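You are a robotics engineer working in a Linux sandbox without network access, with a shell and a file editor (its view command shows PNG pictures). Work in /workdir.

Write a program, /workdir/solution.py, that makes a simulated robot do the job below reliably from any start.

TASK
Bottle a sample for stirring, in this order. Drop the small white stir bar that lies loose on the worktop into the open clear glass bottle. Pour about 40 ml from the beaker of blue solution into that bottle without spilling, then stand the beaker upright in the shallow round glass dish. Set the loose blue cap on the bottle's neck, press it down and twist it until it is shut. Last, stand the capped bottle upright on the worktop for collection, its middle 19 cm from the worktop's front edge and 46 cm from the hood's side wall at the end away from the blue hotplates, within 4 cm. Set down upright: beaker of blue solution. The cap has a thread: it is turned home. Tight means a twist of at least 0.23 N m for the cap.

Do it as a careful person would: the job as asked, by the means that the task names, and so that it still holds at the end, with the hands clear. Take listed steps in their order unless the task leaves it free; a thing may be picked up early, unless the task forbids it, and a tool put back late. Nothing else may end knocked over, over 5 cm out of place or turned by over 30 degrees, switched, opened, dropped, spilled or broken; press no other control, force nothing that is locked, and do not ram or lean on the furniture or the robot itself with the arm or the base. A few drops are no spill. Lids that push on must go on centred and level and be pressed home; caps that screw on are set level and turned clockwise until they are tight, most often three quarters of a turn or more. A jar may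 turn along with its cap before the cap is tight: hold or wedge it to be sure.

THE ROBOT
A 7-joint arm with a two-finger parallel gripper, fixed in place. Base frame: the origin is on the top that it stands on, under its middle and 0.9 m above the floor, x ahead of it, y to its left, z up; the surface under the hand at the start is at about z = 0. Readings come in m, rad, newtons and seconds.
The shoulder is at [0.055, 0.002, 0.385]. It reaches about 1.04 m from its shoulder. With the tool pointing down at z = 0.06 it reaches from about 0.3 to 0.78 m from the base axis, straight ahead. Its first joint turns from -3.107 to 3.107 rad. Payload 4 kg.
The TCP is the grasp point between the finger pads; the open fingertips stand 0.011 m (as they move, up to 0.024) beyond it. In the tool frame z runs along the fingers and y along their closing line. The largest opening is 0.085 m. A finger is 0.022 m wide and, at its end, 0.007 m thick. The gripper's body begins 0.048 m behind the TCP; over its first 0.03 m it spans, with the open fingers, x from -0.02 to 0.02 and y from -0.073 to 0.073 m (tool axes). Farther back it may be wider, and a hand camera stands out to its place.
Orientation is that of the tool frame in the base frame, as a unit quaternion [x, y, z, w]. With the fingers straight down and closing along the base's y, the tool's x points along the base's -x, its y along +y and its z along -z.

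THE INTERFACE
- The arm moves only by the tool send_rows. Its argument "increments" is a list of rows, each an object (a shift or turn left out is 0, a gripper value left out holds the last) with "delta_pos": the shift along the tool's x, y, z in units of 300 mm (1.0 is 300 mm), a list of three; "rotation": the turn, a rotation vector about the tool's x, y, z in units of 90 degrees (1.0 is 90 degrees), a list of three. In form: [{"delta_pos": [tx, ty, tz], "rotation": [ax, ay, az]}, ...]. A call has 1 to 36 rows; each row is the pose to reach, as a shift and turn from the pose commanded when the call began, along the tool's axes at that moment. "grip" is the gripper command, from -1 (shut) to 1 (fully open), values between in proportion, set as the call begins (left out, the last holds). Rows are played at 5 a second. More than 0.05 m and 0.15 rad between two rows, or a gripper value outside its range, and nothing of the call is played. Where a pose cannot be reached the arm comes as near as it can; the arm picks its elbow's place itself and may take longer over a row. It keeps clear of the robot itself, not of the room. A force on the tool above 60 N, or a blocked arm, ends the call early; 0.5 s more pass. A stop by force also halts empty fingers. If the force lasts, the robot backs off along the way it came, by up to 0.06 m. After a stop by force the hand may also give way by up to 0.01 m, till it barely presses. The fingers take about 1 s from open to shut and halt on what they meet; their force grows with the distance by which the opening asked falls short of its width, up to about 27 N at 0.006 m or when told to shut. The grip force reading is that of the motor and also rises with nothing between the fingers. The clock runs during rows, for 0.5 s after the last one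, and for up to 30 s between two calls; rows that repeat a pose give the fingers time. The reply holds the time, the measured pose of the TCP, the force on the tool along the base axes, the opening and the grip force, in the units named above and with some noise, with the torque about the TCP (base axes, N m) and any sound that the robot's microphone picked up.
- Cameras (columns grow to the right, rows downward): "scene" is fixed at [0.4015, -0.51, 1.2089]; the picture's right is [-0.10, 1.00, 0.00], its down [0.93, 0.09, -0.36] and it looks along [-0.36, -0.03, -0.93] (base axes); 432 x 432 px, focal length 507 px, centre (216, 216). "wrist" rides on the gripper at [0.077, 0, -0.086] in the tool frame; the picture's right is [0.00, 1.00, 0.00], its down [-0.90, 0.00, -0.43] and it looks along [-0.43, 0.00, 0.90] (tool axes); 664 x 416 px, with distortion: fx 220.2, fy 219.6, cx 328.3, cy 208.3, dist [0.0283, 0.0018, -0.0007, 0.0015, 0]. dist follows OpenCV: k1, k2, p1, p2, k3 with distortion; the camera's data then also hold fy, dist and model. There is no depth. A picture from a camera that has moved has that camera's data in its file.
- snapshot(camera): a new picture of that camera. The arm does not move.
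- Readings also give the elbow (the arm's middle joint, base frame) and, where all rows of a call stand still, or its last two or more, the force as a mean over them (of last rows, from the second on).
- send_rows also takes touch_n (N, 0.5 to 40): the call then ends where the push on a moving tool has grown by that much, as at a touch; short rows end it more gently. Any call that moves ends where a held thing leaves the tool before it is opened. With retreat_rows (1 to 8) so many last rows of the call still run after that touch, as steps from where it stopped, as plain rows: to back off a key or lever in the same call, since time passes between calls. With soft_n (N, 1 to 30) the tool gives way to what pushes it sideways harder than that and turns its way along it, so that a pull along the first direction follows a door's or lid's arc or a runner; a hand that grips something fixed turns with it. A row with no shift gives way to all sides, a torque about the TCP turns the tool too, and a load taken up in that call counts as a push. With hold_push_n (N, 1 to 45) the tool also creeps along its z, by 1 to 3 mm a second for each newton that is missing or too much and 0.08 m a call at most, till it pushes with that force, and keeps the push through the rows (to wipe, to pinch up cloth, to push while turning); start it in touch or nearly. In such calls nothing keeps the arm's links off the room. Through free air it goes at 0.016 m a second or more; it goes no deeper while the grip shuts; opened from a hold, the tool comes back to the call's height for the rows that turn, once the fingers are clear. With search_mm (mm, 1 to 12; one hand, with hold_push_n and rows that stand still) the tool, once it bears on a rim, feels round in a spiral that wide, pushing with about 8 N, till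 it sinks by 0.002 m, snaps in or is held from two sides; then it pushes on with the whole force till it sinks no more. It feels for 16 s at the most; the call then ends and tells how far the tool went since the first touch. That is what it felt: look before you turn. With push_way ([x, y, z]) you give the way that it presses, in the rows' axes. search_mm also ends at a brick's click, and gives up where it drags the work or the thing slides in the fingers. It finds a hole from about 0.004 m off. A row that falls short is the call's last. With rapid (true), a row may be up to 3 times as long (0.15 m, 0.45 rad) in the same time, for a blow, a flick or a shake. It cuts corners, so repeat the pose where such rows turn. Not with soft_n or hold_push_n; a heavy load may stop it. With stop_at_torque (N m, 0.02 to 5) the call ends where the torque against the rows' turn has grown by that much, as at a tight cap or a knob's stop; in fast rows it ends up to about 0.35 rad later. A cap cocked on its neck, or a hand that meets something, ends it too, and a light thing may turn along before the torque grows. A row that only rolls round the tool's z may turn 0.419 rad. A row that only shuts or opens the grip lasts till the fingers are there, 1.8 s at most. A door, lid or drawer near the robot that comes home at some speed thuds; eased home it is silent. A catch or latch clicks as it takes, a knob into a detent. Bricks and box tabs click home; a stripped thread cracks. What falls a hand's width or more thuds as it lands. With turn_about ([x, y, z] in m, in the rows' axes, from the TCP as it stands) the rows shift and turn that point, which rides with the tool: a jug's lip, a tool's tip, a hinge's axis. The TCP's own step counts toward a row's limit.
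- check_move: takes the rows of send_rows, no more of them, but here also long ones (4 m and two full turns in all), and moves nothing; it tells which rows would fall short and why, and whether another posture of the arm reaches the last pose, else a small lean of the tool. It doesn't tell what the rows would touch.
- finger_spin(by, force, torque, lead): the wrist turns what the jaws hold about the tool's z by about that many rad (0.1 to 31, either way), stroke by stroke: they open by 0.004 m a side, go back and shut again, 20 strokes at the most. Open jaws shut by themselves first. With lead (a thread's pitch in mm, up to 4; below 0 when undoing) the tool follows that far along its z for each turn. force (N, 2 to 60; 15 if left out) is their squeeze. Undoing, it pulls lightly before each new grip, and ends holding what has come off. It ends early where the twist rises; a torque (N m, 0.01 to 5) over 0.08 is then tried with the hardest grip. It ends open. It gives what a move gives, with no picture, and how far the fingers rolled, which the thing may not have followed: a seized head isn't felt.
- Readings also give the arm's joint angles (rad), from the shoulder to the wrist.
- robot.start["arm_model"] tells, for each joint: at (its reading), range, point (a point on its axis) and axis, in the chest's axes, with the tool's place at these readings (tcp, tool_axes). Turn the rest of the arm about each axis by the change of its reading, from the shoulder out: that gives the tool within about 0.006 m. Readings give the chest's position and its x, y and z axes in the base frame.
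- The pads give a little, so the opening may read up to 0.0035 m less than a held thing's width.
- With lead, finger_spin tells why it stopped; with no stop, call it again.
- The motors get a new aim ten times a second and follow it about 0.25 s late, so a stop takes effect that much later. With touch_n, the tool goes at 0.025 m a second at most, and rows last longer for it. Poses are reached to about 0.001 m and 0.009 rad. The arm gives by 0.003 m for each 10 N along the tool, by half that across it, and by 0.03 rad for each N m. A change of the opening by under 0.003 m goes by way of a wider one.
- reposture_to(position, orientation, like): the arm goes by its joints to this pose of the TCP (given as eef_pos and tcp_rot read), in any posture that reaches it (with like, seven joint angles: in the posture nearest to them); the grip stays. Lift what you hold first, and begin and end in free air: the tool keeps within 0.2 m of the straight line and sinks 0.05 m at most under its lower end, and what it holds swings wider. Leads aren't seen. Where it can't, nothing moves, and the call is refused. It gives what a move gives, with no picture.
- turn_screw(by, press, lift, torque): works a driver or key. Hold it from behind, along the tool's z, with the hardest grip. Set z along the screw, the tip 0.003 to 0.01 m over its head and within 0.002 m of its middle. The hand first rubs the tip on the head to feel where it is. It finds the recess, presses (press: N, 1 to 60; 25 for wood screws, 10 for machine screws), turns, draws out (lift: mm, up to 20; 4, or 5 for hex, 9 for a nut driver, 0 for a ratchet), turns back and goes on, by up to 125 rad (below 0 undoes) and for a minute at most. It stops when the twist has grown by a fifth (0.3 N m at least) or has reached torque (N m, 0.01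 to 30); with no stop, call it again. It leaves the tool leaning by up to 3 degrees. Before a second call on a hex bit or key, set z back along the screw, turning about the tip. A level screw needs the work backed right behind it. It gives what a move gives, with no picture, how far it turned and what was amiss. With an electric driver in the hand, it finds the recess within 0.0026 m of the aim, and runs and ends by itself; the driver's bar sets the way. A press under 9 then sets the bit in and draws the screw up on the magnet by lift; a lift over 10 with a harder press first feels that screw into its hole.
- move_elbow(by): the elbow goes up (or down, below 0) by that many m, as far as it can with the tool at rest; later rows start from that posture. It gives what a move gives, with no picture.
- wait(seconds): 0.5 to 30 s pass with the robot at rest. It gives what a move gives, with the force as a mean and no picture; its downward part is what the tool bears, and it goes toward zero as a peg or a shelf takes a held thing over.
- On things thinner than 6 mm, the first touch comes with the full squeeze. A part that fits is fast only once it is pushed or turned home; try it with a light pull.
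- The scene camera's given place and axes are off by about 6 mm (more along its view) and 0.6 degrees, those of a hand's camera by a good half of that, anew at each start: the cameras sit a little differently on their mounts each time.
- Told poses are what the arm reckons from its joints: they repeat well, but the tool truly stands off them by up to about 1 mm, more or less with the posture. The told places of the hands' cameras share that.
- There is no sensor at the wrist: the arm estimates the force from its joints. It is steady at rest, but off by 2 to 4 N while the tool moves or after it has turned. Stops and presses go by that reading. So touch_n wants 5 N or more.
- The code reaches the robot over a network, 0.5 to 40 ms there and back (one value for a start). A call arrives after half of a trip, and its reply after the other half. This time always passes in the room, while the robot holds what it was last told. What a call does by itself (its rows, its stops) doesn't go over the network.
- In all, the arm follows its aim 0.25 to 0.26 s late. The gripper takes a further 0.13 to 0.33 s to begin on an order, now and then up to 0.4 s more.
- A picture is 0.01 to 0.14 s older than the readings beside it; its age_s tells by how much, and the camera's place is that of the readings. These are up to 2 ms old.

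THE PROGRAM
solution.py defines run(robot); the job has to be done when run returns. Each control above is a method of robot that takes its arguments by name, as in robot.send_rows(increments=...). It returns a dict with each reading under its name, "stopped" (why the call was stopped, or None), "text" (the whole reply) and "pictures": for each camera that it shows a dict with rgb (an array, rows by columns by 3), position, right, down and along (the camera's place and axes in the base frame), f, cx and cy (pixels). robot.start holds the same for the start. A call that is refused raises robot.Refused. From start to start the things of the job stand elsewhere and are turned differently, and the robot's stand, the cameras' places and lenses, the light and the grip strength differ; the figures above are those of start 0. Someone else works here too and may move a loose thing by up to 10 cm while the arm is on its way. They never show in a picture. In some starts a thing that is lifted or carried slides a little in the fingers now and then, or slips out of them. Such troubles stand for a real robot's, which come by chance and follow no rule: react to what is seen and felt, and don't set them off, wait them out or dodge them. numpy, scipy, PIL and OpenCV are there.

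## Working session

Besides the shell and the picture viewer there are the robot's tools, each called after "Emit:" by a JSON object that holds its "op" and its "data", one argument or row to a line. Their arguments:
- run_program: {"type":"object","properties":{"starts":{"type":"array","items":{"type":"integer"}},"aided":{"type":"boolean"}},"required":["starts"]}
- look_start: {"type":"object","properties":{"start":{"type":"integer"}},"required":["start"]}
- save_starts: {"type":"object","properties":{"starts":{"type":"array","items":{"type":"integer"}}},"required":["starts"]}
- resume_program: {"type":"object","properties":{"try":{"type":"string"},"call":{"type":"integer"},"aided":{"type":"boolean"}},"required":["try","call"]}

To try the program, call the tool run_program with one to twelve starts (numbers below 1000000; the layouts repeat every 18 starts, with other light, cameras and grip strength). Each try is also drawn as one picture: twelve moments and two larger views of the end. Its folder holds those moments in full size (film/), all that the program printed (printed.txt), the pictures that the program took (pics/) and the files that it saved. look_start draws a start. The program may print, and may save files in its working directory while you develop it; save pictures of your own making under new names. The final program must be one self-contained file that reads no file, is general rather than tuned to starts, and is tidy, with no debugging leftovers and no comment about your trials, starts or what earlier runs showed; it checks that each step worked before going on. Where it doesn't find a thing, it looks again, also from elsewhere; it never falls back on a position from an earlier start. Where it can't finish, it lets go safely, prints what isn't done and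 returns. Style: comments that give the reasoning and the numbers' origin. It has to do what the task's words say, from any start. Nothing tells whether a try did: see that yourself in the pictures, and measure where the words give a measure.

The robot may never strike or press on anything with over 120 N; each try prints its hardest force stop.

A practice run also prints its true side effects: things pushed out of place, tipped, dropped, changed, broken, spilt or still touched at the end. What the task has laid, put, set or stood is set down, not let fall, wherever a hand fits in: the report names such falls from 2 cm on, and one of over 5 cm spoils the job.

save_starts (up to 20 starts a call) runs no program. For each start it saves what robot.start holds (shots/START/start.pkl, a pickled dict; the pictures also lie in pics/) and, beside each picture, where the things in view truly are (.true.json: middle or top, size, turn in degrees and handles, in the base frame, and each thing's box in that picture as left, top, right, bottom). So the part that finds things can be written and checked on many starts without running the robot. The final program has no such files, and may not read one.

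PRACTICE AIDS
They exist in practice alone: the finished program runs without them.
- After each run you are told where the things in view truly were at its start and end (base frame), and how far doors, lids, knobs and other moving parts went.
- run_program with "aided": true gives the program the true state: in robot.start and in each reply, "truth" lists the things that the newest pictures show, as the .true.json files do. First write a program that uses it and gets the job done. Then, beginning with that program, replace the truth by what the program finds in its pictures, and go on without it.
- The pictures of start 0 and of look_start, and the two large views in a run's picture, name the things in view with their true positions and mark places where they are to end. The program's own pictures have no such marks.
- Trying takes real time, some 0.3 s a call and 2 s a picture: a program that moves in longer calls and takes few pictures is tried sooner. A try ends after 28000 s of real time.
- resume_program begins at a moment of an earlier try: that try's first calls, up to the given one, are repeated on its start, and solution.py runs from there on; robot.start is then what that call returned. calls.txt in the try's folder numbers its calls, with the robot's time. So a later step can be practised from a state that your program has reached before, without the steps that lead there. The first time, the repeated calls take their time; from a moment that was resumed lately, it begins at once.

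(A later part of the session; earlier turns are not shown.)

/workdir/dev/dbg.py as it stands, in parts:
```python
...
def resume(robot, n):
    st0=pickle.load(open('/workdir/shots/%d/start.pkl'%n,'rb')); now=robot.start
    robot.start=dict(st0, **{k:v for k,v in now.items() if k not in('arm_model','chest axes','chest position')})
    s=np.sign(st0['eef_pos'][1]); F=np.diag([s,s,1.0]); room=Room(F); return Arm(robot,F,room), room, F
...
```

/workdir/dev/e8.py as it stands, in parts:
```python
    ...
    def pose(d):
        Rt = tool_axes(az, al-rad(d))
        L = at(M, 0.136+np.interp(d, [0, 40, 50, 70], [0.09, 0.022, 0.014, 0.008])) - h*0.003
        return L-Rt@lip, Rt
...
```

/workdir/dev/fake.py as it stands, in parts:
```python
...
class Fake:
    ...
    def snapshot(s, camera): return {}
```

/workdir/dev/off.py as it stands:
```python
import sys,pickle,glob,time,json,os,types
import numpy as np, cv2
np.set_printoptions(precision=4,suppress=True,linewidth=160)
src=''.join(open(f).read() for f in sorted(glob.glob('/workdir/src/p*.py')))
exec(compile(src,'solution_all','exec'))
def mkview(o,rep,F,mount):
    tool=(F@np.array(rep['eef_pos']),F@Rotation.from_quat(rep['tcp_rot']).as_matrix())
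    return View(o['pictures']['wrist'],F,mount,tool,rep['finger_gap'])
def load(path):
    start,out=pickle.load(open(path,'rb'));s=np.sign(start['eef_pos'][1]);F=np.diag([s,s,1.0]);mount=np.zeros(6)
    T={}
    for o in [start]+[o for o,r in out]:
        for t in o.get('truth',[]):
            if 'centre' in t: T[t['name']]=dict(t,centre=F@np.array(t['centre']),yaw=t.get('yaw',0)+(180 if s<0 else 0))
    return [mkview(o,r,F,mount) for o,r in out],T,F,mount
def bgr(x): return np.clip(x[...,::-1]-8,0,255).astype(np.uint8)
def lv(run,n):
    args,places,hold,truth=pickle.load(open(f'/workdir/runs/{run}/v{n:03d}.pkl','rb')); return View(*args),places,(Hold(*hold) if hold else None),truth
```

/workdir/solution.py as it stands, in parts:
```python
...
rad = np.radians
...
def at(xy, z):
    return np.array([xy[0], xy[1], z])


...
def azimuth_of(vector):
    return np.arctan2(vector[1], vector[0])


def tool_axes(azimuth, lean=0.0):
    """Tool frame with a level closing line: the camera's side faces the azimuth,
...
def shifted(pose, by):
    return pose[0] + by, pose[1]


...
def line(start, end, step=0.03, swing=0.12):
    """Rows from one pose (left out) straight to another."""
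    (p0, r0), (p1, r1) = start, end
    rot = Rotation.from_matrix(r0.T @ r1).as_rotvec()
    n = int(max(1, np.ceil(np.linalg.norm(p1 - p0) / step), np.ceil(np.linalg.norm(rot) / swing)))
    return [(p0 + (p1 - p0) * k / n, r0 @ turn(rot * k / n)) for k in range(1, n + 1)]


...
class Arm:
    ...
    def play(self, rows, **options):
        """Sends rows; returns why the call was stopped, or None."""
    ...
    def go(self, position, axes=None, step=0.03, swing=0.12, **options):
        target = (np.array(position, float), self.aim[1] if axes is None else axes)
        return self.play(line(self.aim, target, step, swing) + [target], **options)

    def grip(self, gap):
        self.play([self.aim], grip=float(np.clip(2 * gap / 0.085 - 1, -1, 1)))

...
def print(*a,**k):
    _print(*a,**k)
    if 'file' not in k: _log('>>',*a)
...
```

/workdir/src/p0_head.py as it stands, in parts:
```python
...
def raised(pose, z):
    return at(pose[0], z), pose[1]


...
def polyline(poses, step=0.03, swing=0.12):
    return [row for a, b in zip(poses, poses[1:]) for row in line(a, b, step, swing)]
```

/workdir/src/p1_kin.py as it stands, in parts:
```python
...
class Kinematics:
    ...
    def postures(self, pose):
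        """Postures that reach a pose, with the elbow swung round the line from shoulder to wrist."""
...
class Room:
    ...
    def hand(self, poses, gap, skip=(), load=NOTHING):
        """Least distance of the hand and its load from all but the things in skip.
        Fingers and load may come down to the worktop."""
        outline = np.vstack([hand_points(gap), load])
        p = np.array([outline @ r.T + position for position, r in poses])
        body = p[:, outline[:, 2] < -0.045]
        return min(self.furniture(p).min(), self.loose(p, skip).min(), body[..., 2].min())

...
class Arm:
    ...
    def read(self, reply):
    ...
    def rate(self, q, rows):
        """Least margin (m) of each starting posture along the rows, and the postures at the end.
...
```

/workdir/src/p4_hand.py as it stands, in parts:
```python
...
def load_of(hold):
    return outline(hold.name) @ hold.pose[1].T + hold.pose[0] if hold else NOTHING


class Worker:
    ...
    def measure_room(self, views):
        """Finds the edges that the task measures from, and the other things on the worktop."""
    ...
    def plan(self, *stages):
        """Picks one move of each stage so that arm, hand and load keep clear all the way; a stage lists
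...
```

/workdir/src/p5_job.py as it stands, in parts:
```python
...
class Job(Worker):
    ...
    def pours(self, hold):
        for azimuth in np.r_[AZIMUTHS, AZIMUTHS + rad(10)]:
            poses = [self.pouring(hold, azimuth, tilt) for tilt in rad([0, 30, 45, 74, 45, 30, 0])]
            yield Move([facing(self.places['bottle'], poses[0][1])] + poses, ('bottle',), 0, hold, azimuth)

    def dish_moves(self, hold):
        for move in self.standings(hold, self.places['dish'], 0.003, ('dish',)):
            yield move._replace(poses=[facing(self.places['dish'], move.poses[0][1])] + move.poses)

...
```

```bash
cd /workdir && for f in runs/02[0-7]*/log.txt; do n=$(grep -c "held thing left" $f); echo "$f $n"; done; for f in runs/02[0-7]*/log.txt; do grep -B1 -A1 "held thing left" $f | sed 's/the head leant on something, up to [0-9]* N//; s/hardest press of base, trunk or arm so far: [0-9]* N//' | grep -A1 -B1 -E "gap 0.0[3-9].*held thing" | cut -c1-170 | sed "s|^|$f |"; done; awk '/Trouble: there is no room/{f++} f>=1' runs/027_start14/log.txt | sed 's/the head leant on something, up to [0-9]* N//; s/hardest press of base, trunk or arm so far: [0-9]* N//' | awk '/CALL stroke/{f=1} /END stroke/{print; f=0} f' | cut -c1-170
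```

```text
runs/022_start3/log.txt 4
runs/022_start4/log.txt 4
runs/022_start5/log.txt 4
runs/022_start8/log.txt 4
runs/022_start9/log.txt 4
runs/027_start1/log.txt 4
runs/027_start10/log.txt 4
runs/027_start11/log.txt 4
runs/027_start12/log.txt 3
runs/027_start14/log.txt 11
runs/027_start15/log.txt 4
runs/027_start16/log.txt 4
runs/027_start23/log.txt 3
runs/022_start3/log.txt   378.3 [0.0222, 0.5062, 0.1662] az-170 l-0 gap 0.0272 ff 7.6 F [-0.8, 2.7, 43.2] Tz 0.14
runs/022_start3/log.txt   379.7 [0.0228, 0.505, 0.1678] az-170 l-0 gap 0.0394 ff 0.1 F [3.1, -2.4, -4.1] Tz 0.08 stopped in row 5: the held thing left the tool; the commanded pose is now the mea
runs/022_start3/log.txt   380.9 [0.0214, 0.5065, 0.2149] az-170 l-0 gap 0.0248 ff 0.1 F [4.5, -1.8, -1.3] Tz 0.05
runs/022_start3/log.txt --
runs/022_start3/log.txt   413.2 [0.0223, 0.5068, 0.1651] az-170 l0 gap 0.0269 ff 6.0 F [1.8, -2.3, 41.1] Tz 0.49
runs/022_start3/log.txt   414.8 [0.0229, 0.5052, 0.1664] az-171 l1 gap 0.0391 ff 0.2 F [1.1, -1.0, -4.8] Tz 0.19 stopped in row 6: the held thing left the tool; the commanded pose is now the mea
runs/022_start3/log.txt   415.9 [0.0219, 0.5066, 0.2155] az-171 l1 gap 0.0252 ff 0.0 F [2.1, -1.1, -3.5] Tz 0.15
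runs/022_start3/log.txt --
runs/022_start3/log.txt   449.2 [0.0188, 0.5071, 0.1649] az-170 l0 gap 0.0272 ff 6.8 F [0.1, -1.9, 43.6] Tz 0.66
runs/022_start3/log.txt   450.6 [0.0192, 0.5069, 0.1654] az-170 l0 gap 0.0388 ff 0.0 F [1.5, -1.8, -4.0] Tz 0.2 stopped in row 5: the held thing left the tool; the commanded pose is now the meas
runs/022_start3/log.txt   451.7 [0.0182, 0.507, 0.2158] az-170 l0 gap 0.0252 ff 0.1 F [0.1, -4.0, -2.9] Tz 0.07
runs/022_start4/log.txt   238.6 [0.0223, 0.4836, 0.1659] az-170 l-0 gap 0.0267 ff 6.1 F [0.8, -2.6, 42.0] Tz -0.12
runs/022_start4/log.txt   239.8 [0.0223, 0.4823, 0.1662] az-170 l-0 gap 0.0377 ff 0.0 F [0.2, -7.7, -3.7] Tz -0.15 stopped in row 4: the held thing left the tool; the commanded pose is now the m
runs/022_start4/log.txt   240.9 [0.0217, 0.4841, 0.2151] az-170 l-0 gap 0.0252 ff 0.1 F [-1.8, -8.1, -2.3] Tz 0.01
runs/022_start4/log.txt --
runs/022_start4/log.txt   307.3 [0.0178, 0.4928, 0.1649] az-170 l0 gap 0.0267 ff 7.2 F [-3.4, -6.6, 42.4] Tz 0.25
runs/022_start4/log.txt   308.8 [0.0195, 0.4914, 0.166] az-171 l1 gap 0.04 ff 0.0 F [-3.9, -8.2, -1.7] Tz -0.13 stopped in row 5: the held thing left the tool; the commanded pose is now the meas
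runs/022_start4/log.txt   309.9 [0.0178, 0.4925, 0.2153] az-171 l1 gap 0.0252 ff 0.0 F [-2.8, -7.5, -1.8] Tz -0.14
runs/022_start9/log.txt   784.8 [0.0048, 0.5319, 0.1658] az-170 l0 gap 0.0259 ff 5.1 F [-1.0, 2.4, 44.9] Tz 0.67
runs/022_start9/log.txt   786.2 [0.0051, 0.5303, 0.1672] az-171 l0 gap 0.0355 ff 1.0 F [-1.4, 3.4, 1.8] Tz 0.11 stopped in row 5: the held thing left the tool; the commanded pose is now the meas
runs/022_start9/log.txt   787.3 [0.0052, 0.5313, 0.2157] az-171 l0 gap 0.0243 ff 0.0 F [-1.0, 3.0, 1.0] Tz 0.04
runs/027_start1/log.txt   321.6 [-0.0072, 0.5294, 0.1651] az-50 l-0 gap 0.0267 ff 5.3 F [-1.6, 2.8, 41.5] Tz 0.64
runs/027_start1/log.txt   323.1 [-0.0067, 0.5283, 0.1657] az-51 l1 gap 0.034 ff 0.0 F [-1.0, -0.5, -0.9] Tz 0.15 stopped in row 5: the held thing left the tool; the commanded pose is now the mea
runs/027_start1/log.txt   324.2 [-0.0078, 0.53, 0.2152] az-51 l1 gap 0.0255 ff 0.0 F [-1.4, -0.4, -1.9] Tz 0.07
runs/027_start10/log.txt   474.6 [-0.0131, 0.4998, 0.1651] az-50 l0 gap 0.0268 ff 5.2 F [0.9, 1.6, 43.4] Tz 0.68
runs/027_start10/log.txt   476.1 [-0.0117, 0.4972, 0.1664] az-51 l1 gap 0.0376 ff 1.0 F [0.1, 0.7, -1.4] Tz 0.04 stopped in row 5: the held thing left the tool; the commanded pose is now the meas
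runs/027_start10/log.txt   477.4 [-0.0132, 0.4993, 0.2154] az-51 l1 gap 0.0248 ff 0.1 F [0.7, 0.6, -2.3] Tz -0.04
runs/027_start12/log.txt   292.8 [-0.0138, 0.5372, 0.1676] az-110 l-0 gap 0.0275 ff 6.6 F [0.0, 6.2, 42.7] Tz -0.28
runs/027_start12/log.txt   294.1 [-0.0139, 0.5372, 0.1684] az-110 l0 gap 0.0399 ff 0.1 F [2.0, 2.3, -1.5] Tz -0.43 stopped in row 5: the held thing left the tool; the commanded pose is now the me
runs/027_start12/log.txt   295.3 [-0.0133, 0.5375, 0.215] az-110 l0 gap 0.0252 ff 0.0 F [1.2, 2.4, -2.2] Tz -0.47
runs/027_start14/log.txt   437.6 [0.026, 0.4929, 0.1657] az-0 l0 gap 0.0255 ff 3.4 F [2.1, -3.9, 13.6] Tz 0.06  
runs/027_start14/log.txt   439.0 [0.0261, 0.4915, 0.1656] az-0 l-0 gap 0.0401 ff 0.0 F [0.6, -0.0, 13.6] Tz 0.0   stopped in row 3: the held thing left the tool; the commanded pose is now the mea
runs/027_start14/log.txt   441.1 [0.0257, 0.4914, 0.1658] az0 l-0 gap 0.0279 ff 10.0 F [3.6, -8.7, 24.2] Tz 0.06  
CALL stroke []
  569.4 [0.0329, 0.4882, 0.2053] az0 l0 gap 0.0252 ff 0.1 F [1.8, -0.9, -3.1] Tz 0.08  
CALL feel_down [8, 0.008]
  574.5 [0.0337, 0.4882, 0.1658] az0 l0 gap 0.0252 ff 0.0 F [-0.4, 1.2, 1.9] Tz 0.08   stopped in row 23: the force on the tool changed by as much as was asked; the comma
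END feel_down -0.0012723225390381399 0.0s
  576.6 [0.0334, 0.4886, 0.1657] az0 l0 gap 0.0255 ff 1.4 F [0.9, -1.6, 13.8] Tz 0.08  
  577.8 [0.0336, 0.4881, 0.1657] az0 l0 gap 0.0252 ff 0.8 F [0.3, -0.1, 13.6] Tz 0.04  
  580.6 [0.0335, 0.4889, 0.1639] az0 l-0 gap 0.0371 ff 3.3 F [0.4, -3.0, 27.4] Tz -0.06  
  581.7 [0.0334, 0.4879, 0.1655] az0 l0 gap 0.0241 ff 2.2 F [0.6, -1.6, 28.6] Tz -0.13  
  584.3 [0.0333, 0.4877, 0.1566] az0 l0 gap 0.0575 ff 15.2 F [1.8, -4.1, 39.7] Tz 0.08  
  585.4 [0.0339, 0.4869, 0.1343] az0 l-0 gap 0.0881 ff 3.8 F [-1.8, 4.5, 17.2] Tz 0.08  
  588.9 [0.0345, 0.4903, 0.1323] az-101 l-1 gap 0.0887 ff 2.7 F [1.5, 3.6, 43.2] Tz 0.28  
  590.6 [0.0349, 0.4911, 0.1327] az-136 l0 gap 0.0887 ff 2.6 F [3.3, 6.0, 42.0] Tz 0.36  
  592.3 [0.0344, 0.4913, 0.1323] az-170 l0 gap 0.0887 ff 2.0 F [2.7, 6.3, 46.0] Tz 0.47  
  594.2 [0.034, 0.4913, 0.1544] az-171 l0 gap 0.0537 ff 8.5 F [5.5, 6.6, 13.3] Tz -0.47  
  595.2 [0.0335, 0.491, 0.1725] az-171 l1 gap 0.0252 ff 0.3 F [3.0, 6.9, 0.4] Tz -0.37   stopped in row 3: the held thing left the tool; the commanded pose is now the mea
END stroke sunk 2.00 twist 0.74 0.1s
CALL stroke []
  715.3 [0.0358, 0.4915, 0.2047] az0 l0 gap 0.0252 ff 0.0 F [-0.8, 0.6, -0.3] Tz 0.03  
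CALL feel_down [8, 0.008]
  720.5 [0.0357, 0.4918, 0.1657] az0 l0 gap 0.0252 ff 0.4 F [0.1, 0.0, -0.3] Tz -0.11   stopped in row 23: the force on the tool changed by as much as was asked; the comm
END feel_down -0.0013723225390381566 0.0s
  722.5 [0.0355, 0.4921, 0.1656] az-0 l0 gap 0.0255 ff 0.6 F [1.0, -0.8, 13.6] Tz -0.08  
  723.6 [0.0356, 0.4919, 0.1656] az0 l0 gap 0.0252 ff 0.5 F [0.2, -0.3, 14.6] Tz -0.08  
  725.8 [0.0353, 0.4928, 0.1655] az0 l0 gap 0.0258 ff 3.9 F [2.1, -3.7, 28.1] Tz -0.16  
  727.3 [0.0362, 0.4906, 0.1659] az0 l-0 gap 0.0248 ff 0.1 F [-0.8, -1.4, 29.9] Tz -0.16   stopped in row 3: the held thing left the tool; the commanded pose is now the m
  729.4 [0.036, 0.492, 0.1653] az0 l0 gap 0.0269 ff 7.7 F [2.9, -8.3, 35.4] Tz -0.08  
  731.0 [0.0362, 0.4905, 0.1653] az0 l-0 gap 0.0269 ff 6.0 F [1.5, -1.9, 42.6] Tz -0.16  
  734.7 [0.0363, 0.4919, 0.1655] az-101 l-0 gap 0.0258 ff 5.5 F [2.7, 0.9, 44.0] Tz 0.38  
  736.4 [0.0369, 0.4924, 0.1653] az-136 l-0 gap 0.0265 ff 4.9 F [4.1, 3.7, 45.6] Tz 0.32  
  738.0 [0.0359, 0.4939, 0.1653] az-170 l-0 gap 0.0265 ff 5.9 F [3.2, 5.7, 44.3] Tz 0.28  
  739.4 [0.0355, 0.4937, 0.1675] az-171 l0 gap 0.0252 ff 0.1 F [3.8, 5.8, -0.9] Tz -0.16   stopped in row 5: the held thing left the tool; the commanded pose is now the m
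  740.5 [0.0365, 0.4937, 0.2148] az-171 l0 gap 0.0248 ff 0.0 F [3.5, 5.9, -1.2] Tz -0.32  
END stroke sunk 0.00 twist 0.65 0.1s
CALL stroke []
  750.9 [0.0387, 0.4939, 0.2051] az-0 l0 gap 0.0248 ff 0.1 F [0.5, 0.2, 0.9] Tz -0.07  
CALL feel_down [8, 0.008]
  756.1 [0.0385, 0.4949, 0.1658] az-0 l-0 gap 0.0248 ff 0.2 F [-0.7, 0.6, -0.2] Tz 0.12   stopped in row 23: the force on the tool changed by as much as was asked; the co
END feel_down -0.0012723225390381399 0.0s
  758.2 [0.0383, 0.4953, 0.1656] az-0 l0 gap 0.0255 ff 1.1 F [0.7, -1.9, 13.7] Tz 0.08  
  759.3 [0.0384, 0.4951, 0.1656] az-0 l-0 gap 0.0252 ff 2.0 F [0.4, -0.5, 14.3] Tz 0.04  
  761.4 [0.0384, 0.4954, 0.1657] az-0 l0 gap 0.0258 ff 3.3 F [1.5, -3.0, 27.7] Tz -0.04  
  762.5 [0.0384, 0.4944, 0.1654] az-0 l-0 gap 0.0269 ff 4.5 F [-0.4, 0.1, 28.2] Tz -0.06  
  764.6 [0.0384, 0.4951, 0.1653] az-0 l-0 gap 0.0258 ff 5.2 F [0.5, -3.7, 42.7] Tz -0.03  
  765.7 [0.0385, 0.4941, 0.1652] az-0 l-0 gap 0.0275 ff 9.2 F [-0.5, 0.3, 43.7] Tz 0.02  
  769.2 [0.0389, 0.4953, 0.1651] az-101 l-1 gap 0.0272 ff 8.4 F [3.5, -1.1, 47.6] Tz 0.41  
  771.0 [0.0396, 0.4956, 0.1653] az-136 l-0 gap 0.0258 ff 5.6 F [3.5, 3.9, 43.1] Tz 0.43  
  772.5 [0.0394, 0.4975, 0.1654] az-170 l0 gap 0.0265 ff 6.2 F [3.9, 4.8, 44.7] Tz 0.37  
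  774.0 [0.0394, 0.4967, 0.1676] az-171 l0 gap 0.0248 ff 0.1 F [3.5, 5.0, -2.0] Tz 0.08   stopped in row 5: the held thing left the tool; the commanded pose is now the me
  775.1 [0.0398, 0.4962, 0.215] az-171 l0 gap 0.0248 ff 0.0 F [3.6, 4.6, -2.1] Tz -0.29  
END stroke sunk -0.20 twist 0.69 0.1s
```

```bash
cd /workdir && grep -B12 -A3 "Trouble.*left the fingers\|Trouble: the arm was stopped" runs/02*_start17/log.txt | cut -c1-200 | head -60; sed -n 150,175p runs/027_start14/calls.txt | cut -c1-200
```

```text
150 298.8 s send_rows
151 300.9 s send_rows
152 302.0 s send_rows
153 304.1 s send_rows
154 305.2 s send_rows
155 308.7 s send_rows
156 310.2 s send_rows
157 311.7 s send_rows
158 313.3 s send_rows
159 314.9 s send_rows
160 321.0 s send_rows
161 322.5 s send_rows
162 322.5 s snapshot
163 323.6 s send_rows
164 323.6 s snapshot
165 325.0 s send_rows
166 330.1 s send_rows
167 332.2 s send_rows
168 333.3 s send_rows
169 335.4 s send_rows
170 337.2 s send_rows
171 339.3 s send_rows
172 340.9 s send_rows
173 344.9 s send_rows
174 346.4 s send_rows
175 347.7 s send_rowsgrep: runs/02*_start17/log.txt: No such file or directory
```

```bash
cd /workdir && ls runs; grep -h -B10 -A4 "Trouble" runs/*_start17/log.txt | cut -c1-220 | head -60
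```

```text
002_start0
003_start0
004_start0
005_start0
006_start6
007_start12
007_start14
007_start15
007_start3
007_start5
007_start7
008_start6
009_start6
010_start6
011_start6
012_start6
013_start6
014_start6
015_start6
016_start6
017_start1
017_start16
017_start17
017_start3
017_start4
017_start9
018_start6
019_start0
019_start13
019_start17
019_start7
020_start7
021_start7
022_start3
022_start4
022_start5
022_start8
022_start9
023_start5
024_start5
025_start5
026_start5
027_start1
027_start10
027_start11
027_start12
027_start14
027_start15
027_start16
027_start23
  112.2 [0.1155, 0.5793, 0.1051] az126 l45 gap 0.0852 ff 0.1 F [-0.6, 1.3, -0.4] Tz 0.05
LOOK 23 beaker[0, -1] dish[0, 0] bottle[-1, 0] cap[-1, 0]
CALL sight ['beaker']
END sight ([0.1159, 0.5786, 0.077], np.float64(0.89)) 0.1s
CALL feel_down [10]
  115.7 [0.1158, 0.5793, 0.0449] az126 l45 gap 0.0852 ff 0.1 F [0.2, -1.7, 0.8] Tz 0.01
END feel_down -9.999999999999593e-05 0.0s
  117.9 [0.1159, 0.5792, 0.0452] az126 l45 gap 0.0556 ff 38.8 F [0.2, -1.8, 0.6] Tz -0.01
END take  1.4s
  119.9 [0.1157, 0.5795, 0.1609] az126 l45 gap 0.0 ff 19.8 F [0.6, -1.2, 1.2] Tz -0.03 stopped in row 8: the held thing left the tool; the commanded pose is now the measured one
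>> Trouble: the arm was stopped: stopped in row 8: the held thing left the tool; the commanded pose is now the measured one.
CALL empty_hand []
  121.2 [0.1155, 0.5783, 0.2137] az126 l45 gap 0.0 ff 29.5 F [0.1, -1.2, 0.6] Tz -0.17
  123.2 [0.1156, 0.5783, 0.2135] az126 l45 gap 0.0852 ff 0.1 F [-0.1, -1.2, 0.7] Tz -0.2
END empty_hand  0.0s
```

```bash
cd /workdir && grep -n -E " (255.[0-9]|256.0|257.5|569.4|584.3|585.4|588.9) s" runs/027_start14/calls.txt; sed -n 88,98p runs/027_start10/log.txt | cut -c1-150; sed -n 50,66p runs/027_start10/calls.txt; ls shots; cat dev/exp_top.py
```

```text
127:127 256.0 s send_rows
128:128 256.0 s snapshot
129:129 257.5 s send_rows
260:260 569.4 s send_rows
266:266 584.3 s send_rows
267:267 585.4 s send_rows
268:268 588.9 s send_rows
  103.0 [0.1314, 0.6126, 0.0451] az126 l45 gap 0.0848 ff 0.0 F [0.7, 0.3, 0.3] Tz 0.13
END feel_down 0.00010000000000000286 0.0s
  105.0 [0.1315, 0.6126, 0.0453] az126 l45 gap 0.0556 ff 21.6 F [0.4, 0.3, 1.3] Tz 0.1
  107.6 [0.1317, 0.6127, 0.2153] az126 l45 gap 0.0556 ff 21.5 F [-0.1, -0.1, -1.9] Tz -0.24
CALL gauge []
LOOK 20 dish[1, -1] bottle[1, -1] cap[1, -1] HELD [2.7, -2.3, 0.3] yaw -22.0/156 tilt 0/0
END gauge 79.2 0.1s
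CALL bring ['bottle']
CALL plan []
END plan None 0.8s
>> Trouble: there is no clear way to the bottle with the beaker.
50 96.5 s send_rows
51 97.2 s send_rows
52 97.3 s snapshot
53 99.5 s send_rows
54 99.6 s snapshot
55 103.0 s send_rows
56 105.0 s send_rows
57 107.6 s send_rows
58 110.1 s wait
59 110.1 s snapshot
60 112.0 s send_rows
61 115.7 s send_rows
62 116.7 s send_rows
63 119.1 s send_rows
64 122.8 s send_rows
65 124.9 s send_rows
66 127.5 s send_rows
0
1
10
11
12
13
14
15
16
17
3
4
5
6
7
8
9
def run(robot):
    a, room, F = resume(robot, 7)
    def show(tag):
        o = robot.snapshot(camera='wrist'); T={t['name']:t for t in o['truth']}
        c,b=T.get('cap'),T.get('sample bottle'); R=a.pose[1]
        print(tag, np.round(1000*a.pose[0],1),'az %.0f'%np.degrees(azimuth_of(R[:,0])),'F',np.round(a.force,0),'Tz',a.reply['torque'][2],a.gap,
              np.round(1000*F@b['centre'])[:2],b['yaw'],b['tilt'],'rel',360+(352-(c['yaw']-b['yaw'])+180)%360-180, (a.reply['stopped'] or '')[:30])
        return c
    c=show('begin'); place=F@c['centre']
    axes=tool_axes(rad(100))
    a.go(at(place,0.19)); a.go(at(place,0.19),axes,swing=0.14); a.grip(0.026)
    a.go(at(place,0.172))
    a.go(at(place,0.16),step=0.002,touch_n=8); show('touch')
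    for push in (15,30,42):
        a.play([a.aim]*8,hold_push_n=push); show('push')
        a.play([shifted(a.aim,0.0008*at(a.force,0))]*3,hold_push_n=push); show('ease')
    def roll(deg,swing,**o):
        p,r=a.aim
        return a.play(line(a.aim,(p,r@turn(UP*rad(deg))),0.03,swing),hold_push_n=42,**o)
    roll(40,0.1); show('pre')
    for t in (0.1,0.15,0.2,0.25,0.3,0.35,0.4):
        roll(50,0.0245,stop_at_torque=t); show('t %.2f'%t)
        roll(-50,0.1); roll(10,0.05); show('   back')
```

```bash
cd /workdir && cat > dev/exp_fold.py <<'EOF'
def run(robot):
    if robot.start['clock']<200:
        print(robot.start['joint angles'],robot.start['eef_pos'],robot.start['tcp_rot']); return
    a, room, F = resume(robot, 14)
    def show(tag):
        o = robot.snapshot(camera='wrist'); T={t['name']:t for t in o['truth']}
        c,b=T.get('cap'),T.get('sample bottle'); R=a.pose[1]
        print(tag, np.round(1000*a.pose[0],1),'az %.0f'%np.degrees(azimuth_of(R[:,0])),'F',np.round(a.force,0),'Tz',a.reply['torque'][2],a.gap,a.reply['finger_force'],
              np.round(1000*F@b['centre'])[:2],b['yaw'],b['tilt'],'rel',(b['yaw']-c['yaw'])%360, (a.reply['stopped'] or '')[:40])
        return c
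    c=show('begin'); robot.snapshot(camera='scene')
    for _ in range(4): a.go(at(a.pose[0],0.2),step=0.008)
    for gap in (0.014,0.008,0.018):
        c=show('over'); place=F@c['centre']
        a.go(at(place,0.2),tool_axes(0),swing=0.14); a.grip(gap)
        a.go(at(place,0.175))
        a.go(at(place,0.16),step=0.002,touch_n=8); show('touch')
        for push in (15,30,44):
            a.play([a.aim]*8,hold_push_n=push)
            a.play([shifted(a.aim,0.0008*at(a.force,0))]*3,hold_push_n=push); show('ease')
        for az in (-50,-100,-136,-170):
            a.play(line(a.aim,(a.aim[0],tool_axes(rad(az)))),hold_push_n=44); show('turn')
        end=a.pose[0]
        for _ in range(2): a.go(at(end,0.21),step=0.008); show('up')
        a.go(at(end,0.21),tool_axes(rad(-80)))
EOF
cat src/p0*.py src/p1*.py dev/dbg.py dev/exp_fold.py > solution.py
```

```text
(no output)
```

Emit:
{"op": "resume_program", "data": {
  "try": "027_start10",
  "call": 58,
  "aided": true
}}

```text
start 10: the program ran to its end; ended at 110 s after 0 calls; force stops 0; side effects: beaker blue is still touched; picture: runs/028_start10/film.png
truly, at the start (base frame, m): long stir bar middle [-0.025, 0.327, 0.005], turned 109.0 degrees; sample bottle middle [-0.013, 0.495, 0.068], turned -111.0 degrees; beaker of blue solution middle [0.129, 0.615, 0.038], turned -22.0 degrees; glass dish middle [0.078, 0.809, 0.007], turned -161.0 degrees; hood worktop front top [0.015, 0.41, 0.0], turned -90.0 degrees; conical flask middle [0.21, 0.38, 0.073], turned -90.0 degrees; cap middle [0.01, 0.62, 0.013], turned -90.0 degrees
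truly, at the end (base frame, m): sample bottle middle [-0.013, 0.495, 0.068], turned -111.0 degrees; beaker of blue solution middle [0.129, 0.615, 0.208], turned -22.0 degrees; glass dish middle [0.078, 0.809, 0.007], turned -161.0 degrees; hood worktop front top [0.015, 0.41, 0.0], turned -90.0 degrees; cap middle [0.01, 0.62, 0.013], turned -90.0 degrees; teaspoon middle [0.18, 0.75, 0.007], turned -85.0 degrees; jar lid middle [0.31, 0.775, 0.09], turned -90.0 degrees; sponge middle [0.325, 0.635, 0.016]; conical flask middle [0.21, 0.38, 0.073], turned -90.0 degrees; salt jar middle [0.31, 0.775, 0.047], turned -90.0 degrees; cork ring middle [0.335, 0.52, 0.015], turned -90.0 degrees; digital scale tare button middle [0.174, 0.865, 0.019], slid to -0.0 (shut 0.0, open 0.002); small funnel middle [0.33, 0.38, 0.048], turned -90.0 degrees; ethyl acetate bottle middle [0.45, 0.615, 0.066], turned -104.0 degrees; digital scale middle [0.26, 0.92, 0.009], turned -90.0 degrees; lab beaker middle [0.21, 0.26, 0.048], turned -50.0 degrees
truly, parts that move: water valve turns from 0 (shut) to 180 (open) degrees: 0 at the start, 0 to 0 on the way, 0 at the end; digital scale tare button slides from 0 (shut) to 2 (open) mm: -0 at the start, -0 to -0 on the way, -0 at the end; hood fan switch turns from -11 (shut) to 11 (open) degrees: 11 at the start, 11 to 11 on the way, 11 at the end; hood light switch turns from -11 (shut) to 11 (open) degrees: 11 at the start, 11 to 11 on the way, 11 at the end; nitrogen valve turns from 0 (shut) to 180 (open) degrees: 0 at the start, 0 to 0 on the way, 0 at the end
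[0.483, 1.265, -1.309, 1.709, 1.157, 0.501, 0.182] [0.1315, 0.6128, 0.215] [0.419, 0.823, 0.174, -0.342]
```

Emit:
{"op": "resume_program", "data": {
  "try": "027_start14",
  "call": 267,
  "aided": true
}}

```text
start 14: the program ran to its end; ended at 683 s after 90 calls; force stops 0; side effects: none; picture: runs/029_start14/film.png
truly, at the start (base frame, m): long stir bar middle [0.13, 0.56, 0.005], turned -8.0 degrees; sample bottle middle [0.024, 0.49, 0.068], turned 95.0 degrees; beaker of blue solution middle [-0.042, 0.732, 0.038], turned 70.0 degrees; glass dish middle [0.034, 0.901, 0.007], turned -47.0 degrees; hood worktop front top [0.015, 0.41, 0.0], turned -90.0 degrees
truly, at the end (base frame, m): sample bottle middle [0.037, 0.493, 0.068], turned 167.0 degrees; beaker of blue solution middle [0.033, 0.901, 0.042], turned -90.0 degrees; glass dish middle [0.034, 0.901, 0.007], turned -47.0 degrees; hood worktop front top [0.015, 0.41, 0.0], turned -90.0 degrees; cap middle [0.037, 0.493, 0.129], turned -90.0 degrees; conical flask middle [0.21, 0.38, 0.073], turned -90.0 degrees; lab beaker middle [0.21, 0.26, 0.048], turned -50.0 degrees; teaspoon middle [0.18, 0.75, 0.007], turned -85.0 degrees; cork ring middle [0.335, 0.52, 0.015], turned -90.0 degrees; small funnel middle [0.33, 0.38, 0.048], turned -90.0 degrees; sponge middle [0.325, 0.635, 0.016]; jar lid middle [0.31, 0.775, 0.09], turned -90.0 degrees; salt jar middle [0.31, 0.775, 0.047], turned -90.0 degrees; test tube middle [0.454, 0.499, 0.079], turned 158.0 degrees; test tube middle [0.454, 0.529, 0.079], turned 158.0 degrees; bottle cap middle [0.45, 0.615, 0.127], turned -104.0 degrees
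truly, parts that move: water valve turns from 0 (shut) to 180 (open) degrees: 0 at the start, 0 to 0 on the way, 0 at the end; digital scale tare button slides from 0 (shut) to 2 (open) mm: -0 at the start, -0 to -0 on the way, -0 at the end; hood fan switch turns from -11 (shut) to 11 (open) degrees: 11 at the start, 11 to 11 on the way, 11 at the end; hood light switch turns from -11 (shut) to 11 (open) degrees: 11 at the start, 11 to 11 on the way, 11 at the end; dial turns from 0 (shut) to 355 (open) degrees: 0 at the start, 0 to 0 on the way, 0 at the end; nitrogen valve turns from 0 (shut) to 180 (open) degrees: 0 at the start, 0 to 0 on the way, 0 at the end
 4. -2.] Tz -0.18 0.0167 0.0 [ 33. 489.] 95.0 0 rel 257.0 stopped in row 4: the held thing left th
up [ 31.8 489.3 210. ] az -171 F [ 2.  4. -2.] Tz -0.28 0.0139 0.1 [ 33. 489.] 95.0 0 rel 257.0 
over [ 31.8 489.  209.7] az -80 F [ 0. -1. -2.] Tz -0.15 0.0139 0.1 [ 33. 489.] 95.0 0 rel 257.0 
touch [ 33.3 488.5 166.1] az 0 F [-0.  0. -1.] Tz 0.09 0.0075 0.2 [ 33. 489.] 95.0 0 rel 257.0 stopped in row 8: the force on the tool 
ease [ 33.2 488.5 166. ] az 0 F [ 1. -0. 15.] Tz -0.06 0.0075 0.0 [ 33. 489.] 95.0 0 rel 257.0 
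ease [ 33.3 488.5 165.9] az 0 F [-0. -0. 29.] Tz -0.01 0.0075 0.1 [ 33. 489.] 95.0 0 rel 257.0 
ease [ 33.4 487.7 166.1] az 0 F [-1.  2. 43.] Tz -0.09 0.0092 3.2 [ 33. 489.] 95.0 0 rel 257.0 
turn [ 33.7 490.4 165.6] az -49 F [ 0.  2. 45.] Tz 0.36 0.0085 0.7 [ 35. 491.] 57.0 0 rel 257.0 
turn [ 34.6 489.9 165.8] az -100 F [ 3.  3. 42.] Tz 0.38 0.0082 0.0 [ 36. 489.] 30.0 0 rel 258.0 
turn [ 33.8 490.3 165.8] az -136 F [ 4.  2. 43.] Tz 0.25 0.0075 0.1 [ 34. 489.] 8.0 0 rel 257.0 
turn [ 33.7 490.9 166.1] az -170 F [ 3.  6. 42.] Tz 0.23 0.0082 0.1 [ 33. 490.] -22.0 0 rel 258.0 
up [ 35.2 486.8 167.2] az -171 F [ 4.  7. -2.] Tz -0.2 0.0075 0.0 [ 34. 490.] -23.0 0 rel 257.0 stopped in row 4: the held thing left th
up [ 34.  491.6 209.5] az -171 F [ 4.  5. -2.] Tz -0.25 0.0075 0.1 [ 34. 490.] -23.0 0 rel 257.0 
over [ 34.  490.8 209.9] az -80 F [ 1.  2. -2.] Tz -0.07 0.0075 0.1 [ 34. 490.] -23.0 0 rel 257.0 
touch [ 34.6 491.1 166.4] az 0 F [-0.  1.  2.] Tz 0.06 0.0177 0.0 [ 34. 490.] -23.0 0 rel 257.0 stopped in row 7: the force on the tool 
ease [ 34.3 491.1 166.1] az -0 F [ 0. -1. 14.] Tz 0.03 0.0177 0.3 [ 34. 490.] -23.0 0 rel 257.0 
ease [ 34.5 490.7 166. ] az -0 F [ 0. -1. 29.] Tz 0.03 0.019 3.0 [ 34. 490.] -23.0 0 rel 257.0 
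ease [ 34.4 490.3 165.8] az -0 F [ 0.  1. 42.] Tz -0.04 0.019 6.5 [ 34. 490.] -23.0 0 rel 257.0 
turn [ 34.9 491.1 165.7] az -49 F [ 0.  2. 44.] Tz 0.32 0.0187 3.8 [ 35. 493.] -71.0 0 rel 257.0 
turn [ 35.3 491.1 165.8] az -101 F [ 1.  0. 43.] Tz 0.01 0.016 3.3 [ 36. 492.] -122.0 0 rel 258.0 
turn [ 34.1 492.2 166. ] az -135 F [ 3.  5. 45.] Tz 0.32 0.016 2.3 [ 36. 493.] -157.0 0 rel 257.0 
turn [ 34.7 492.6 165.9] az -170 F [ 3.  4. 42.] Tz 0.31 0.016 2.1 [ 36. 493.] 168.0 0 rel 257.0 
up [ 36.  487.  167.2] az -171 F [ 3.  5. -2.] Tz -0.09 0.0184 0.0 [ 37. 493.] 167.0 0 rel 257.0 stopped in row 5: the held thing left th
up [ 34.9 493.  210.2] az -171 F [ 5.  5. -1.] Tz -0.14 0.0184 0.1 [ 37. 493.] 167.0 0 rel 257.0
```

```bash
cd /workdir && head -14 runs/029_start14/printed.txt; ls runs/029_start14/pics | head -5; cat src/p*.py dev/log.py > solution.py
```

```text
begin [ 33.7 486.9 134.2] az 0 F [-2.  5. 17.] Tz 0.08 0.0881 3.4 [ 33. 488.] -95.0 0 rel 257.0 
over [ 34.9 478.3 194.6] az 0 F [1. 1. 0.] Tz -0.1 0.0245 0.0 [ 33. 489.] -95.0 0 rel 257.0 
touch [ 32.9 487.9 166.2] az -0 F [ 0. -1. -0.] Tz -0.19 0.0136 0.1 [ 33. 489.] -95.0 0 rel 257.0 stopped in row 6: the force on the tool 
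ease [ 32.9 487.5 165.9] az -0 F [-1.  1. 14.] Tz -0.2 0.0139 0.8 [ 33. 489.] -94.0 0 rel 258.0 
ease [ 32.7 487.4 165.8] az -0 F [ 1. -2. 30.] Tz -0.24 0.0143 1.8 [ 33. 489.] -95.0 0 rel 257.0 
ease [ 32.5 487.1 165.6] az -0 F [ 0.  0. 43.] Tz -0.23 0.0153 4.6 [ 33. 489.] -95.0 0 rel 257.0 
turn [ 31.6 487.  165.8] az -49 F [ 0. -0. 44.] Tz 0.14 0.0136 1.6 [ 32. 488.] -143.0 0 rel 257.0 
turn [ 31.5 487.6 165.9] az -100 F [-0.  0. 44.] Tz 0.3 0.0136 1.1 [ 33. 488.] 166.0 0 rel 257.0 
turn [ 31.7 488.7 165.7] az -136 F [ 1.  2. 44.] Tz 0.3 0.0136 2.0 [ 33. 488.] 130.0 0 rel 257.0 
turn [ 32.  489.4 165.8] az -170 F [ 2.  5. 42.] Tz 0.22 0.0139 1.9 [ 33. 489.] 96.0 0 rel 257.0 
up [ 33.2 485.8 167.4] az -171 F [ 2.  4. -2.] Tz -0.18 0.0167 0.0 [ 33. 489.] 95.0 0 rel 257.0 stopped in row 4: the held thing left th
up [ 31.8 489.3 210. ] az -171 F [ 2.  4. -2.] Tz -0.28 0.0139 0.1 [ 33. 489.] 95.0 0 rel 257.0 
over [ 31.8 489.  209.7] az -80 F [ 0. -1. -2.] Tz -0.15 0.0139 0.1 [ 33. 489.] 95.0 0 rel 257.0 
touch [ 33.3 488.5 166.1] az 0 F [-0.  0. -1.] Tz 0.09 0.0075 0.2 [ 33. 489.] 95.0 0 rel 257.0 stopped in row 8: the force on the tool 
308_wrist.json
308_wrist.png
309_scene.json
309_scene.png
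314_wrist.json
```

View /workdir/runs/029_start14/pics/308_wrist.png

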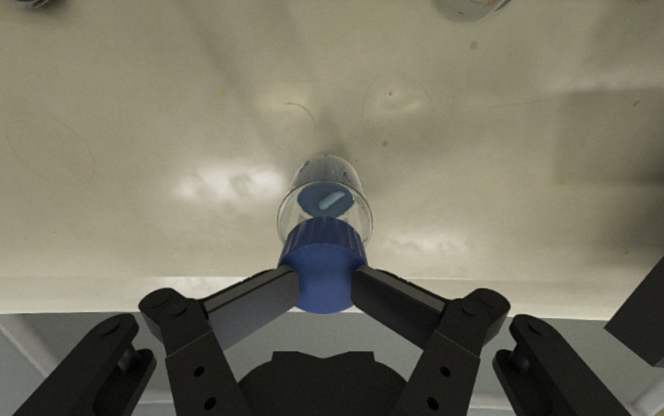

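```bash
cd /workdir && cat dev/fake.py; cat > dev/tp10.py <<'EOF'
exec(open('/workdir/dev/off.py').read())
start=pickle.load(open('/workdir/shots/10/start.pkl','rb'))
class R: pass
robot=R(); robot.start=start
j=Job(robot)
views=[lv('027_start10',n)[0] for n in range(1,13)]
v,places,hold,truth=lv('027_start10',20)
allp=lv('027_start10',19)[1]
j.places.update(allp); j.measure_room(views); del j.places['beaker']
j.hold=hold; j.arm.pose=j.arm.aim=v.tool; j.arm.gap=0.0556
j.arm.q=np.array([0.483, 1.265, -1.309, 1.709, 1.157, 0.501, 0.182])
print(j.arm.kin.limits.T)
arm=j.arm
def detail(q):
  for move in j.pours(hold):
    way=polyline([arm.aim,raised(arm.aim,max(arm.aim[0][2],move.poses[0][0][2])),move.poses[0]],0.04,0.2); own=polyline(move.poses,0.04,0.2)
    clear=0.006+j.room.hand(own,0.085,move.skip+('beaker',),load_of(hold)); c2=0.006+j.room.hand(way,0.055,('beaker',),load_of(hold))
    m1,e=arm.rate(q[None],way); m2,e2=arm.rate(e,own)
    s=''
    if min(clear,c2,m1[0],m2[0])>0:
        best=-1
        for mv in j.dish_moves(hold):
            rows=polyline([own[-1],raised(own[-1],max(own[-1][0][2],mv.poses[0][0][2])),mv.poses[0]],0.04,0.2); o=polyline(mv.poses,0.04,0.2)
            best=max(best,min(arm.rate(e2,rows+o)[0][0],0.006+j.room.hand(o,0.085,('dish','beaker'),load_of(hold))))
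        s='dish %.4f'%best
    print('%4.0f'%np.degrees(move.azimuth),'%.4f %.4f | %.4f %.4f'%(clear,c2,m1[0],m2[0]),np.round(e2[0],2),s)
detail(arm.q)
print(j.plan(j.pours,j.dish_moves))
for q in arm.kin.postures(arm.aim):
    arm.q=q; p=j.plan(j.pours,j.dish_moves); print(np.round(q,2), p and np.degrees(p[0].azimuth))
EOF
python3 dev/tp10.py
```

```text
"""Kinematic stand-in for the robot, to check plans offline."""
import numpy as np, pickle
from scipy.spatial.transform import Rotation
class Fake:
    class Refused(Exception): pass
    def __init__(s, S, n):
        s.S=S; s.start=pickle.load(open(f'/workdir/shots/{n}/start.pkl','rb')); s.k=S.Kinematics(s.start,np.eye(3)); s.q=np.array(s.start['joint angles']); s.gap=0.085; s.t=0
    def rep(s):
        p,r,_,_=s.k.forward(s.q[None])
        return {'stopped':None,'text':'','clock':s.t,'eef_pos':p[0].tolist(),'tcp_rot':Rotation.from_matrix(r[0]).as_quat().tolist(),'joint angles':s.q.tolist(),'finger_gap':s.gap,'finger_force':0,'contact_force':[0,0,0],'torque':[0,0,0]}
    def send_rows(s, increments, **kw):
        p,r,_,_=s.k.forward(s.q[None]); p,r=p[0],r[0]
        for i in increments:
            s.q=s.k.step(s.q[None],(p+r@np.array(i['delta_pos'])*0.3, r@Rotation.from_rotvec(np.array(i['rotation'])*np.pi/2).as_matrix()),3)[0][0]; s.t+=0.2
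        return s.rep()
    def reposture_to(s, position, orientation, like): s.q=np.array(like); s.t+=4; return s.rep()
    def snapshot(s, camera): return {}
[[-3.0543 -2.1991 -3.0543  0.0349 -3.0543 -2.042  -3.0543]
 [ 3.0543  2.1991  3.0543  2.5307  3.0543  2.042   3.0543]]
   0 0.0660 0.0474 | -0.0189 -0.1369 [ 1.67 -0.1  -0.24  2.88  0.94  0.03 -0.53] 
  20 0.0660 0.0388 | -0.0217 -0.1118 [ 1.71  0.12  0.22  2.9   0.47 -0.69  0.41] 
  40 0.0660 0.0381 | -0.0210 -0.0937 [ 1.69  0.12  0.18  2.9   0.47 -0.87  0.44] 
  60 0.0660 0.0381 | -0.0246 -0.1134 [ 1.72  0.22  0.27  2.93  0.49 -0.42  0.37] 
  80 0.0660 0.0359 | -0.0229 -0.0794 [ 1.67  0.24  0.18  2.94  0.48 -0.76  0.44] 
 100 -0.0063 -0.0169 | -0.0155 -0.1027 [ 0.57  0.5  -1.    2.91  1.39  0.13 -0.35] 
 120 -0.0025 -0.0182 | -0.0120 -0.1103 [ 0.52  0.76 -1.09  2.84  1.34  0.21 -0.23] 
 140 0.0660 0.0477 | -0.1148 -0.0444 [ 1.44  0.53  0.05  2.62  0.51 -0.8   0.  ] 
 160 0.0660 0.0613 | 0.0148 -0.0054 [ 1.87  0.68 -0.03  1.94  0.9   0.55 -0.22] 
 180 0.0660 0.0660 | 0.0023 -0.0111 [ 0.3   1.37 -1.5   2.    1.04  0.7   0.54] 
 200 0.0660 0.0660 | 0.0049 -0.0467 [ 0.45  1.56 -1.68  1.62  0.92  1.19  0.99] 
 220 0.0660 0.0660 | 0.0061 -0.0619 [ 0.69  1.56 -1.72  1.17  0.83  1.6   1.39] 
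 240 0.0660 0.0660 | 0.0115 -0.0135 [ 0.9   1.26 -1.31  2.19  2.18  1.15  0.58] 
 260 0.0660 0.0660 | 0.0030 -0.0538 [ 1.59  1.52 -1.44 -0.39  1.11  2.39  2.64] 
 280 0.0660 0.0660 | 0.0066 -0.0835 [ 1.17  1.41 -1.93  0.31  0.66  1.98  1.92] 
 300 0.0660 0.0660 | -0.0240 -0.1245 [ 0.95  1.42 -2.03  0.39  0.58  1.81  1.71] 
 320 0.0660 0.0660 | -0.0497 -0.2803 [ 1.52  0.94 -1.37 -0.35  1.21  2.26  2.33] 
 340 0.0660 0.0594 | -0.0170 -0.2075 [ 1.65  0.93  0.1   1.86  2.43 -0.93 -1.48] 
  10 0.0660 0.0420 | -0.0202 -0.1073 [ 1.69 -0.13  0.18  2.83  0.46 -0.01 -0.56] 
  30 0.0660 0.0381 | -0.0234 -0.1217 [ 1.73  0.17  0.27  2.91  0.48 -0.4   0.37] 
  50 0.0660 0.0381 | -0.0226 -0.1007 [ 1.7   0.18  0.22  2.92  0.48 -0.63  0.41] 
  70 0.0660 0.0381 | -0.0270 -0.1156 [ 1.75  0.23  0.33  2.95  0.51 -0.37  0.33] 
  90 0.0389 0.0112 | -0.0191 -0.1132 [ 0.74  0.29 -0.92  2.93  1.44  0.05 -0.45] 
 110 -0.0216 -0.0204 | -0.0159 -0.1116 [ 0.56  0.52 -1.01  2.92  1.39  0.13 -0.34] 
 130 0.0441 0.0369 | -0.0160 -0.0562 [ 1.72  0.49  0.12  2.71  0.19 -0.78  0.45] 
 150 0.0660 0.0546 | -0.0123 -0.0462 [ 0.89  0.58 -0.44  2.49  0.73 -0.54  0.14] 
 170 0.0660 0.0649 | 0.0068 0.0106 [ 0.47  1.11 -1.24  2.09  1.21  0.3   0.11] dish 0.0072
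 190 0.0660 0.0660 | -0.0015 -0.0151 [ 0.36  1.47 -1.57  1.82  0.94  0.93  0.8 ] 
 210 0.0660 0.0660 | 0.0073 -0.1000 [ 0.56  1.59 -1.76  1.33  0.86  1.5   1.21] 
 230 0.0660 0.0660 | 0.0097 -0.0128 [ 1.    1.17 -1.22  2.19  2.15  1.21  0.33] 
 250 0.0660 0.0660 | 0.0070 0.0004 [ 1.15  1.53 -1.61  0.49  0.89  2.04  2.  ] dish -0.0176
 270 0.0660 0.0660 | 0.0064 -0.1006 [ 1.15  1.47 -1.83  0.35  0.76  2.    1.92] 
 290 0.0660 0.0660 | 0.0079 -0.0761 [ 1.18  1.33 -1.88  0.31  0.7   1.96  1.9 ] 
 310 0.0660 0.0660 | -0.0663 -0.1107 [ 1.87  0.92 -1.28 -0.51  1.4   2.68  2.71] 
 330 0.0660 0.0648 | -0.0148 -0.1350 [ 1.67  1.38 -1.55  0.    0.93  2.31  2.6 ] 
 350 0.0660 0.0539 | -0.0179 -0.2015 [ 1.66  0.92  0.12  1.87  2.44 -0.95 -1.5 ] 
None
[ 0.47  1.51 -1.62  1.71  1.48  0.82  0.03] None
[ 0.46  1.4  -1.48  1.71  1.37  0.67  0.07] None
[ 0.48  1.29 -1.35  1.71  1.21  0.53  0.15] 160.0
[ 0.48  1.29 -1.34  1.71 -1.93 -0.53 -3.  ] None
[ 0.51  1.19 -1.2   1.71  0.98  0.41  0.3 ] None
[ 0.51  1.19 -1.2   1.71 -2.16 -0.4  -2.84] None
[ 0.55  1.08 -1.05  1.71  0.6   0.3   0.61] None
[ 0.55  1.08 -1.05  1.71 -2.54 -0.3  -2.53] None
[ 0.62  0.99 -0.88  1.72  0.01  0.26  1.13] None
[ 0.72  0.91 -0.69  1.72 -0.59  0.3   1.66] None
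[ 0.72  0.91 -0.69  1.72  2.55 -0.3  -1.49] None
[ 0.84  0.84 -0.48  1.72 -0.97  0.41  1.96] None
[ 0.84  0.84 -0.48  1.72  2.17 -0.41 -1.18] 160.0
[ 0.98  0.79 -0.25  1.73 -1.2   0.54  2.11] None
[ 0.98  0.79 -0.25  1.73  1.95 -0.55 -1.03] None
[ 1.14  0.77  0.    1.74 -1.35  0.69  2.19] 230.0
[ 1.14  0.77  0.    1.74  1.8  -0.69 -0.96] 230.0
[ 1.3   0.78  0.25  1.74 -1.46  0.84  2.22] None
[ 1.3   0.78  0.25  1.74  1.68 -0.84 -0.92] None
[ 1.45  0.81  0.48  1.75 -1.55  0.99  2.24] None
[ 1.45  0.81  0.48  1.75  1.59 -0.99 -0.91] None
[ 1.57  0.87  0.7   1.76 -1.64  1.14  2.23] None
[ 1.57  0.87  0.7   1.75  1.51 -1.14 -0.91] None
[ 1.68  0.94  0.9   1.76 -1.72  1.29  2.21] None
[ 1.68  0.94  0.9   1.76  1.43 -1.29 -0.93] None
[ 1.76  1.03  1.08  1.76 -1.79  1.43  2.18] None
[ 1.76  1.03  1.08  1.76  1.35 -1.43 -0.96] None
[ 1.81  1.14  1.24  1.76 -1.88  1.58  2.14] None
[ 1.81  1.14  1.24  1.76  1.26 -1.58 -1.01] None
[ 1.85  1.25  1.38  1.77 -1.97  1.72  2.08] None
[ 1.85  1.25  1.38  1.76  1.17 -1.72 -1.06] None
[ 1.87  1.36  1.52  1.77 -2.07  1.86  2.01] None
[ 1.87  1.36  1.52  1.76  1.07 -1.86 -1.13] None
[ 1.87  1.47  1.66  1.77 -2.19  1.99  1.92] None
[ 1.87  1.47  1.66  1.76  0.95 -1.99 -1.22] None
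```

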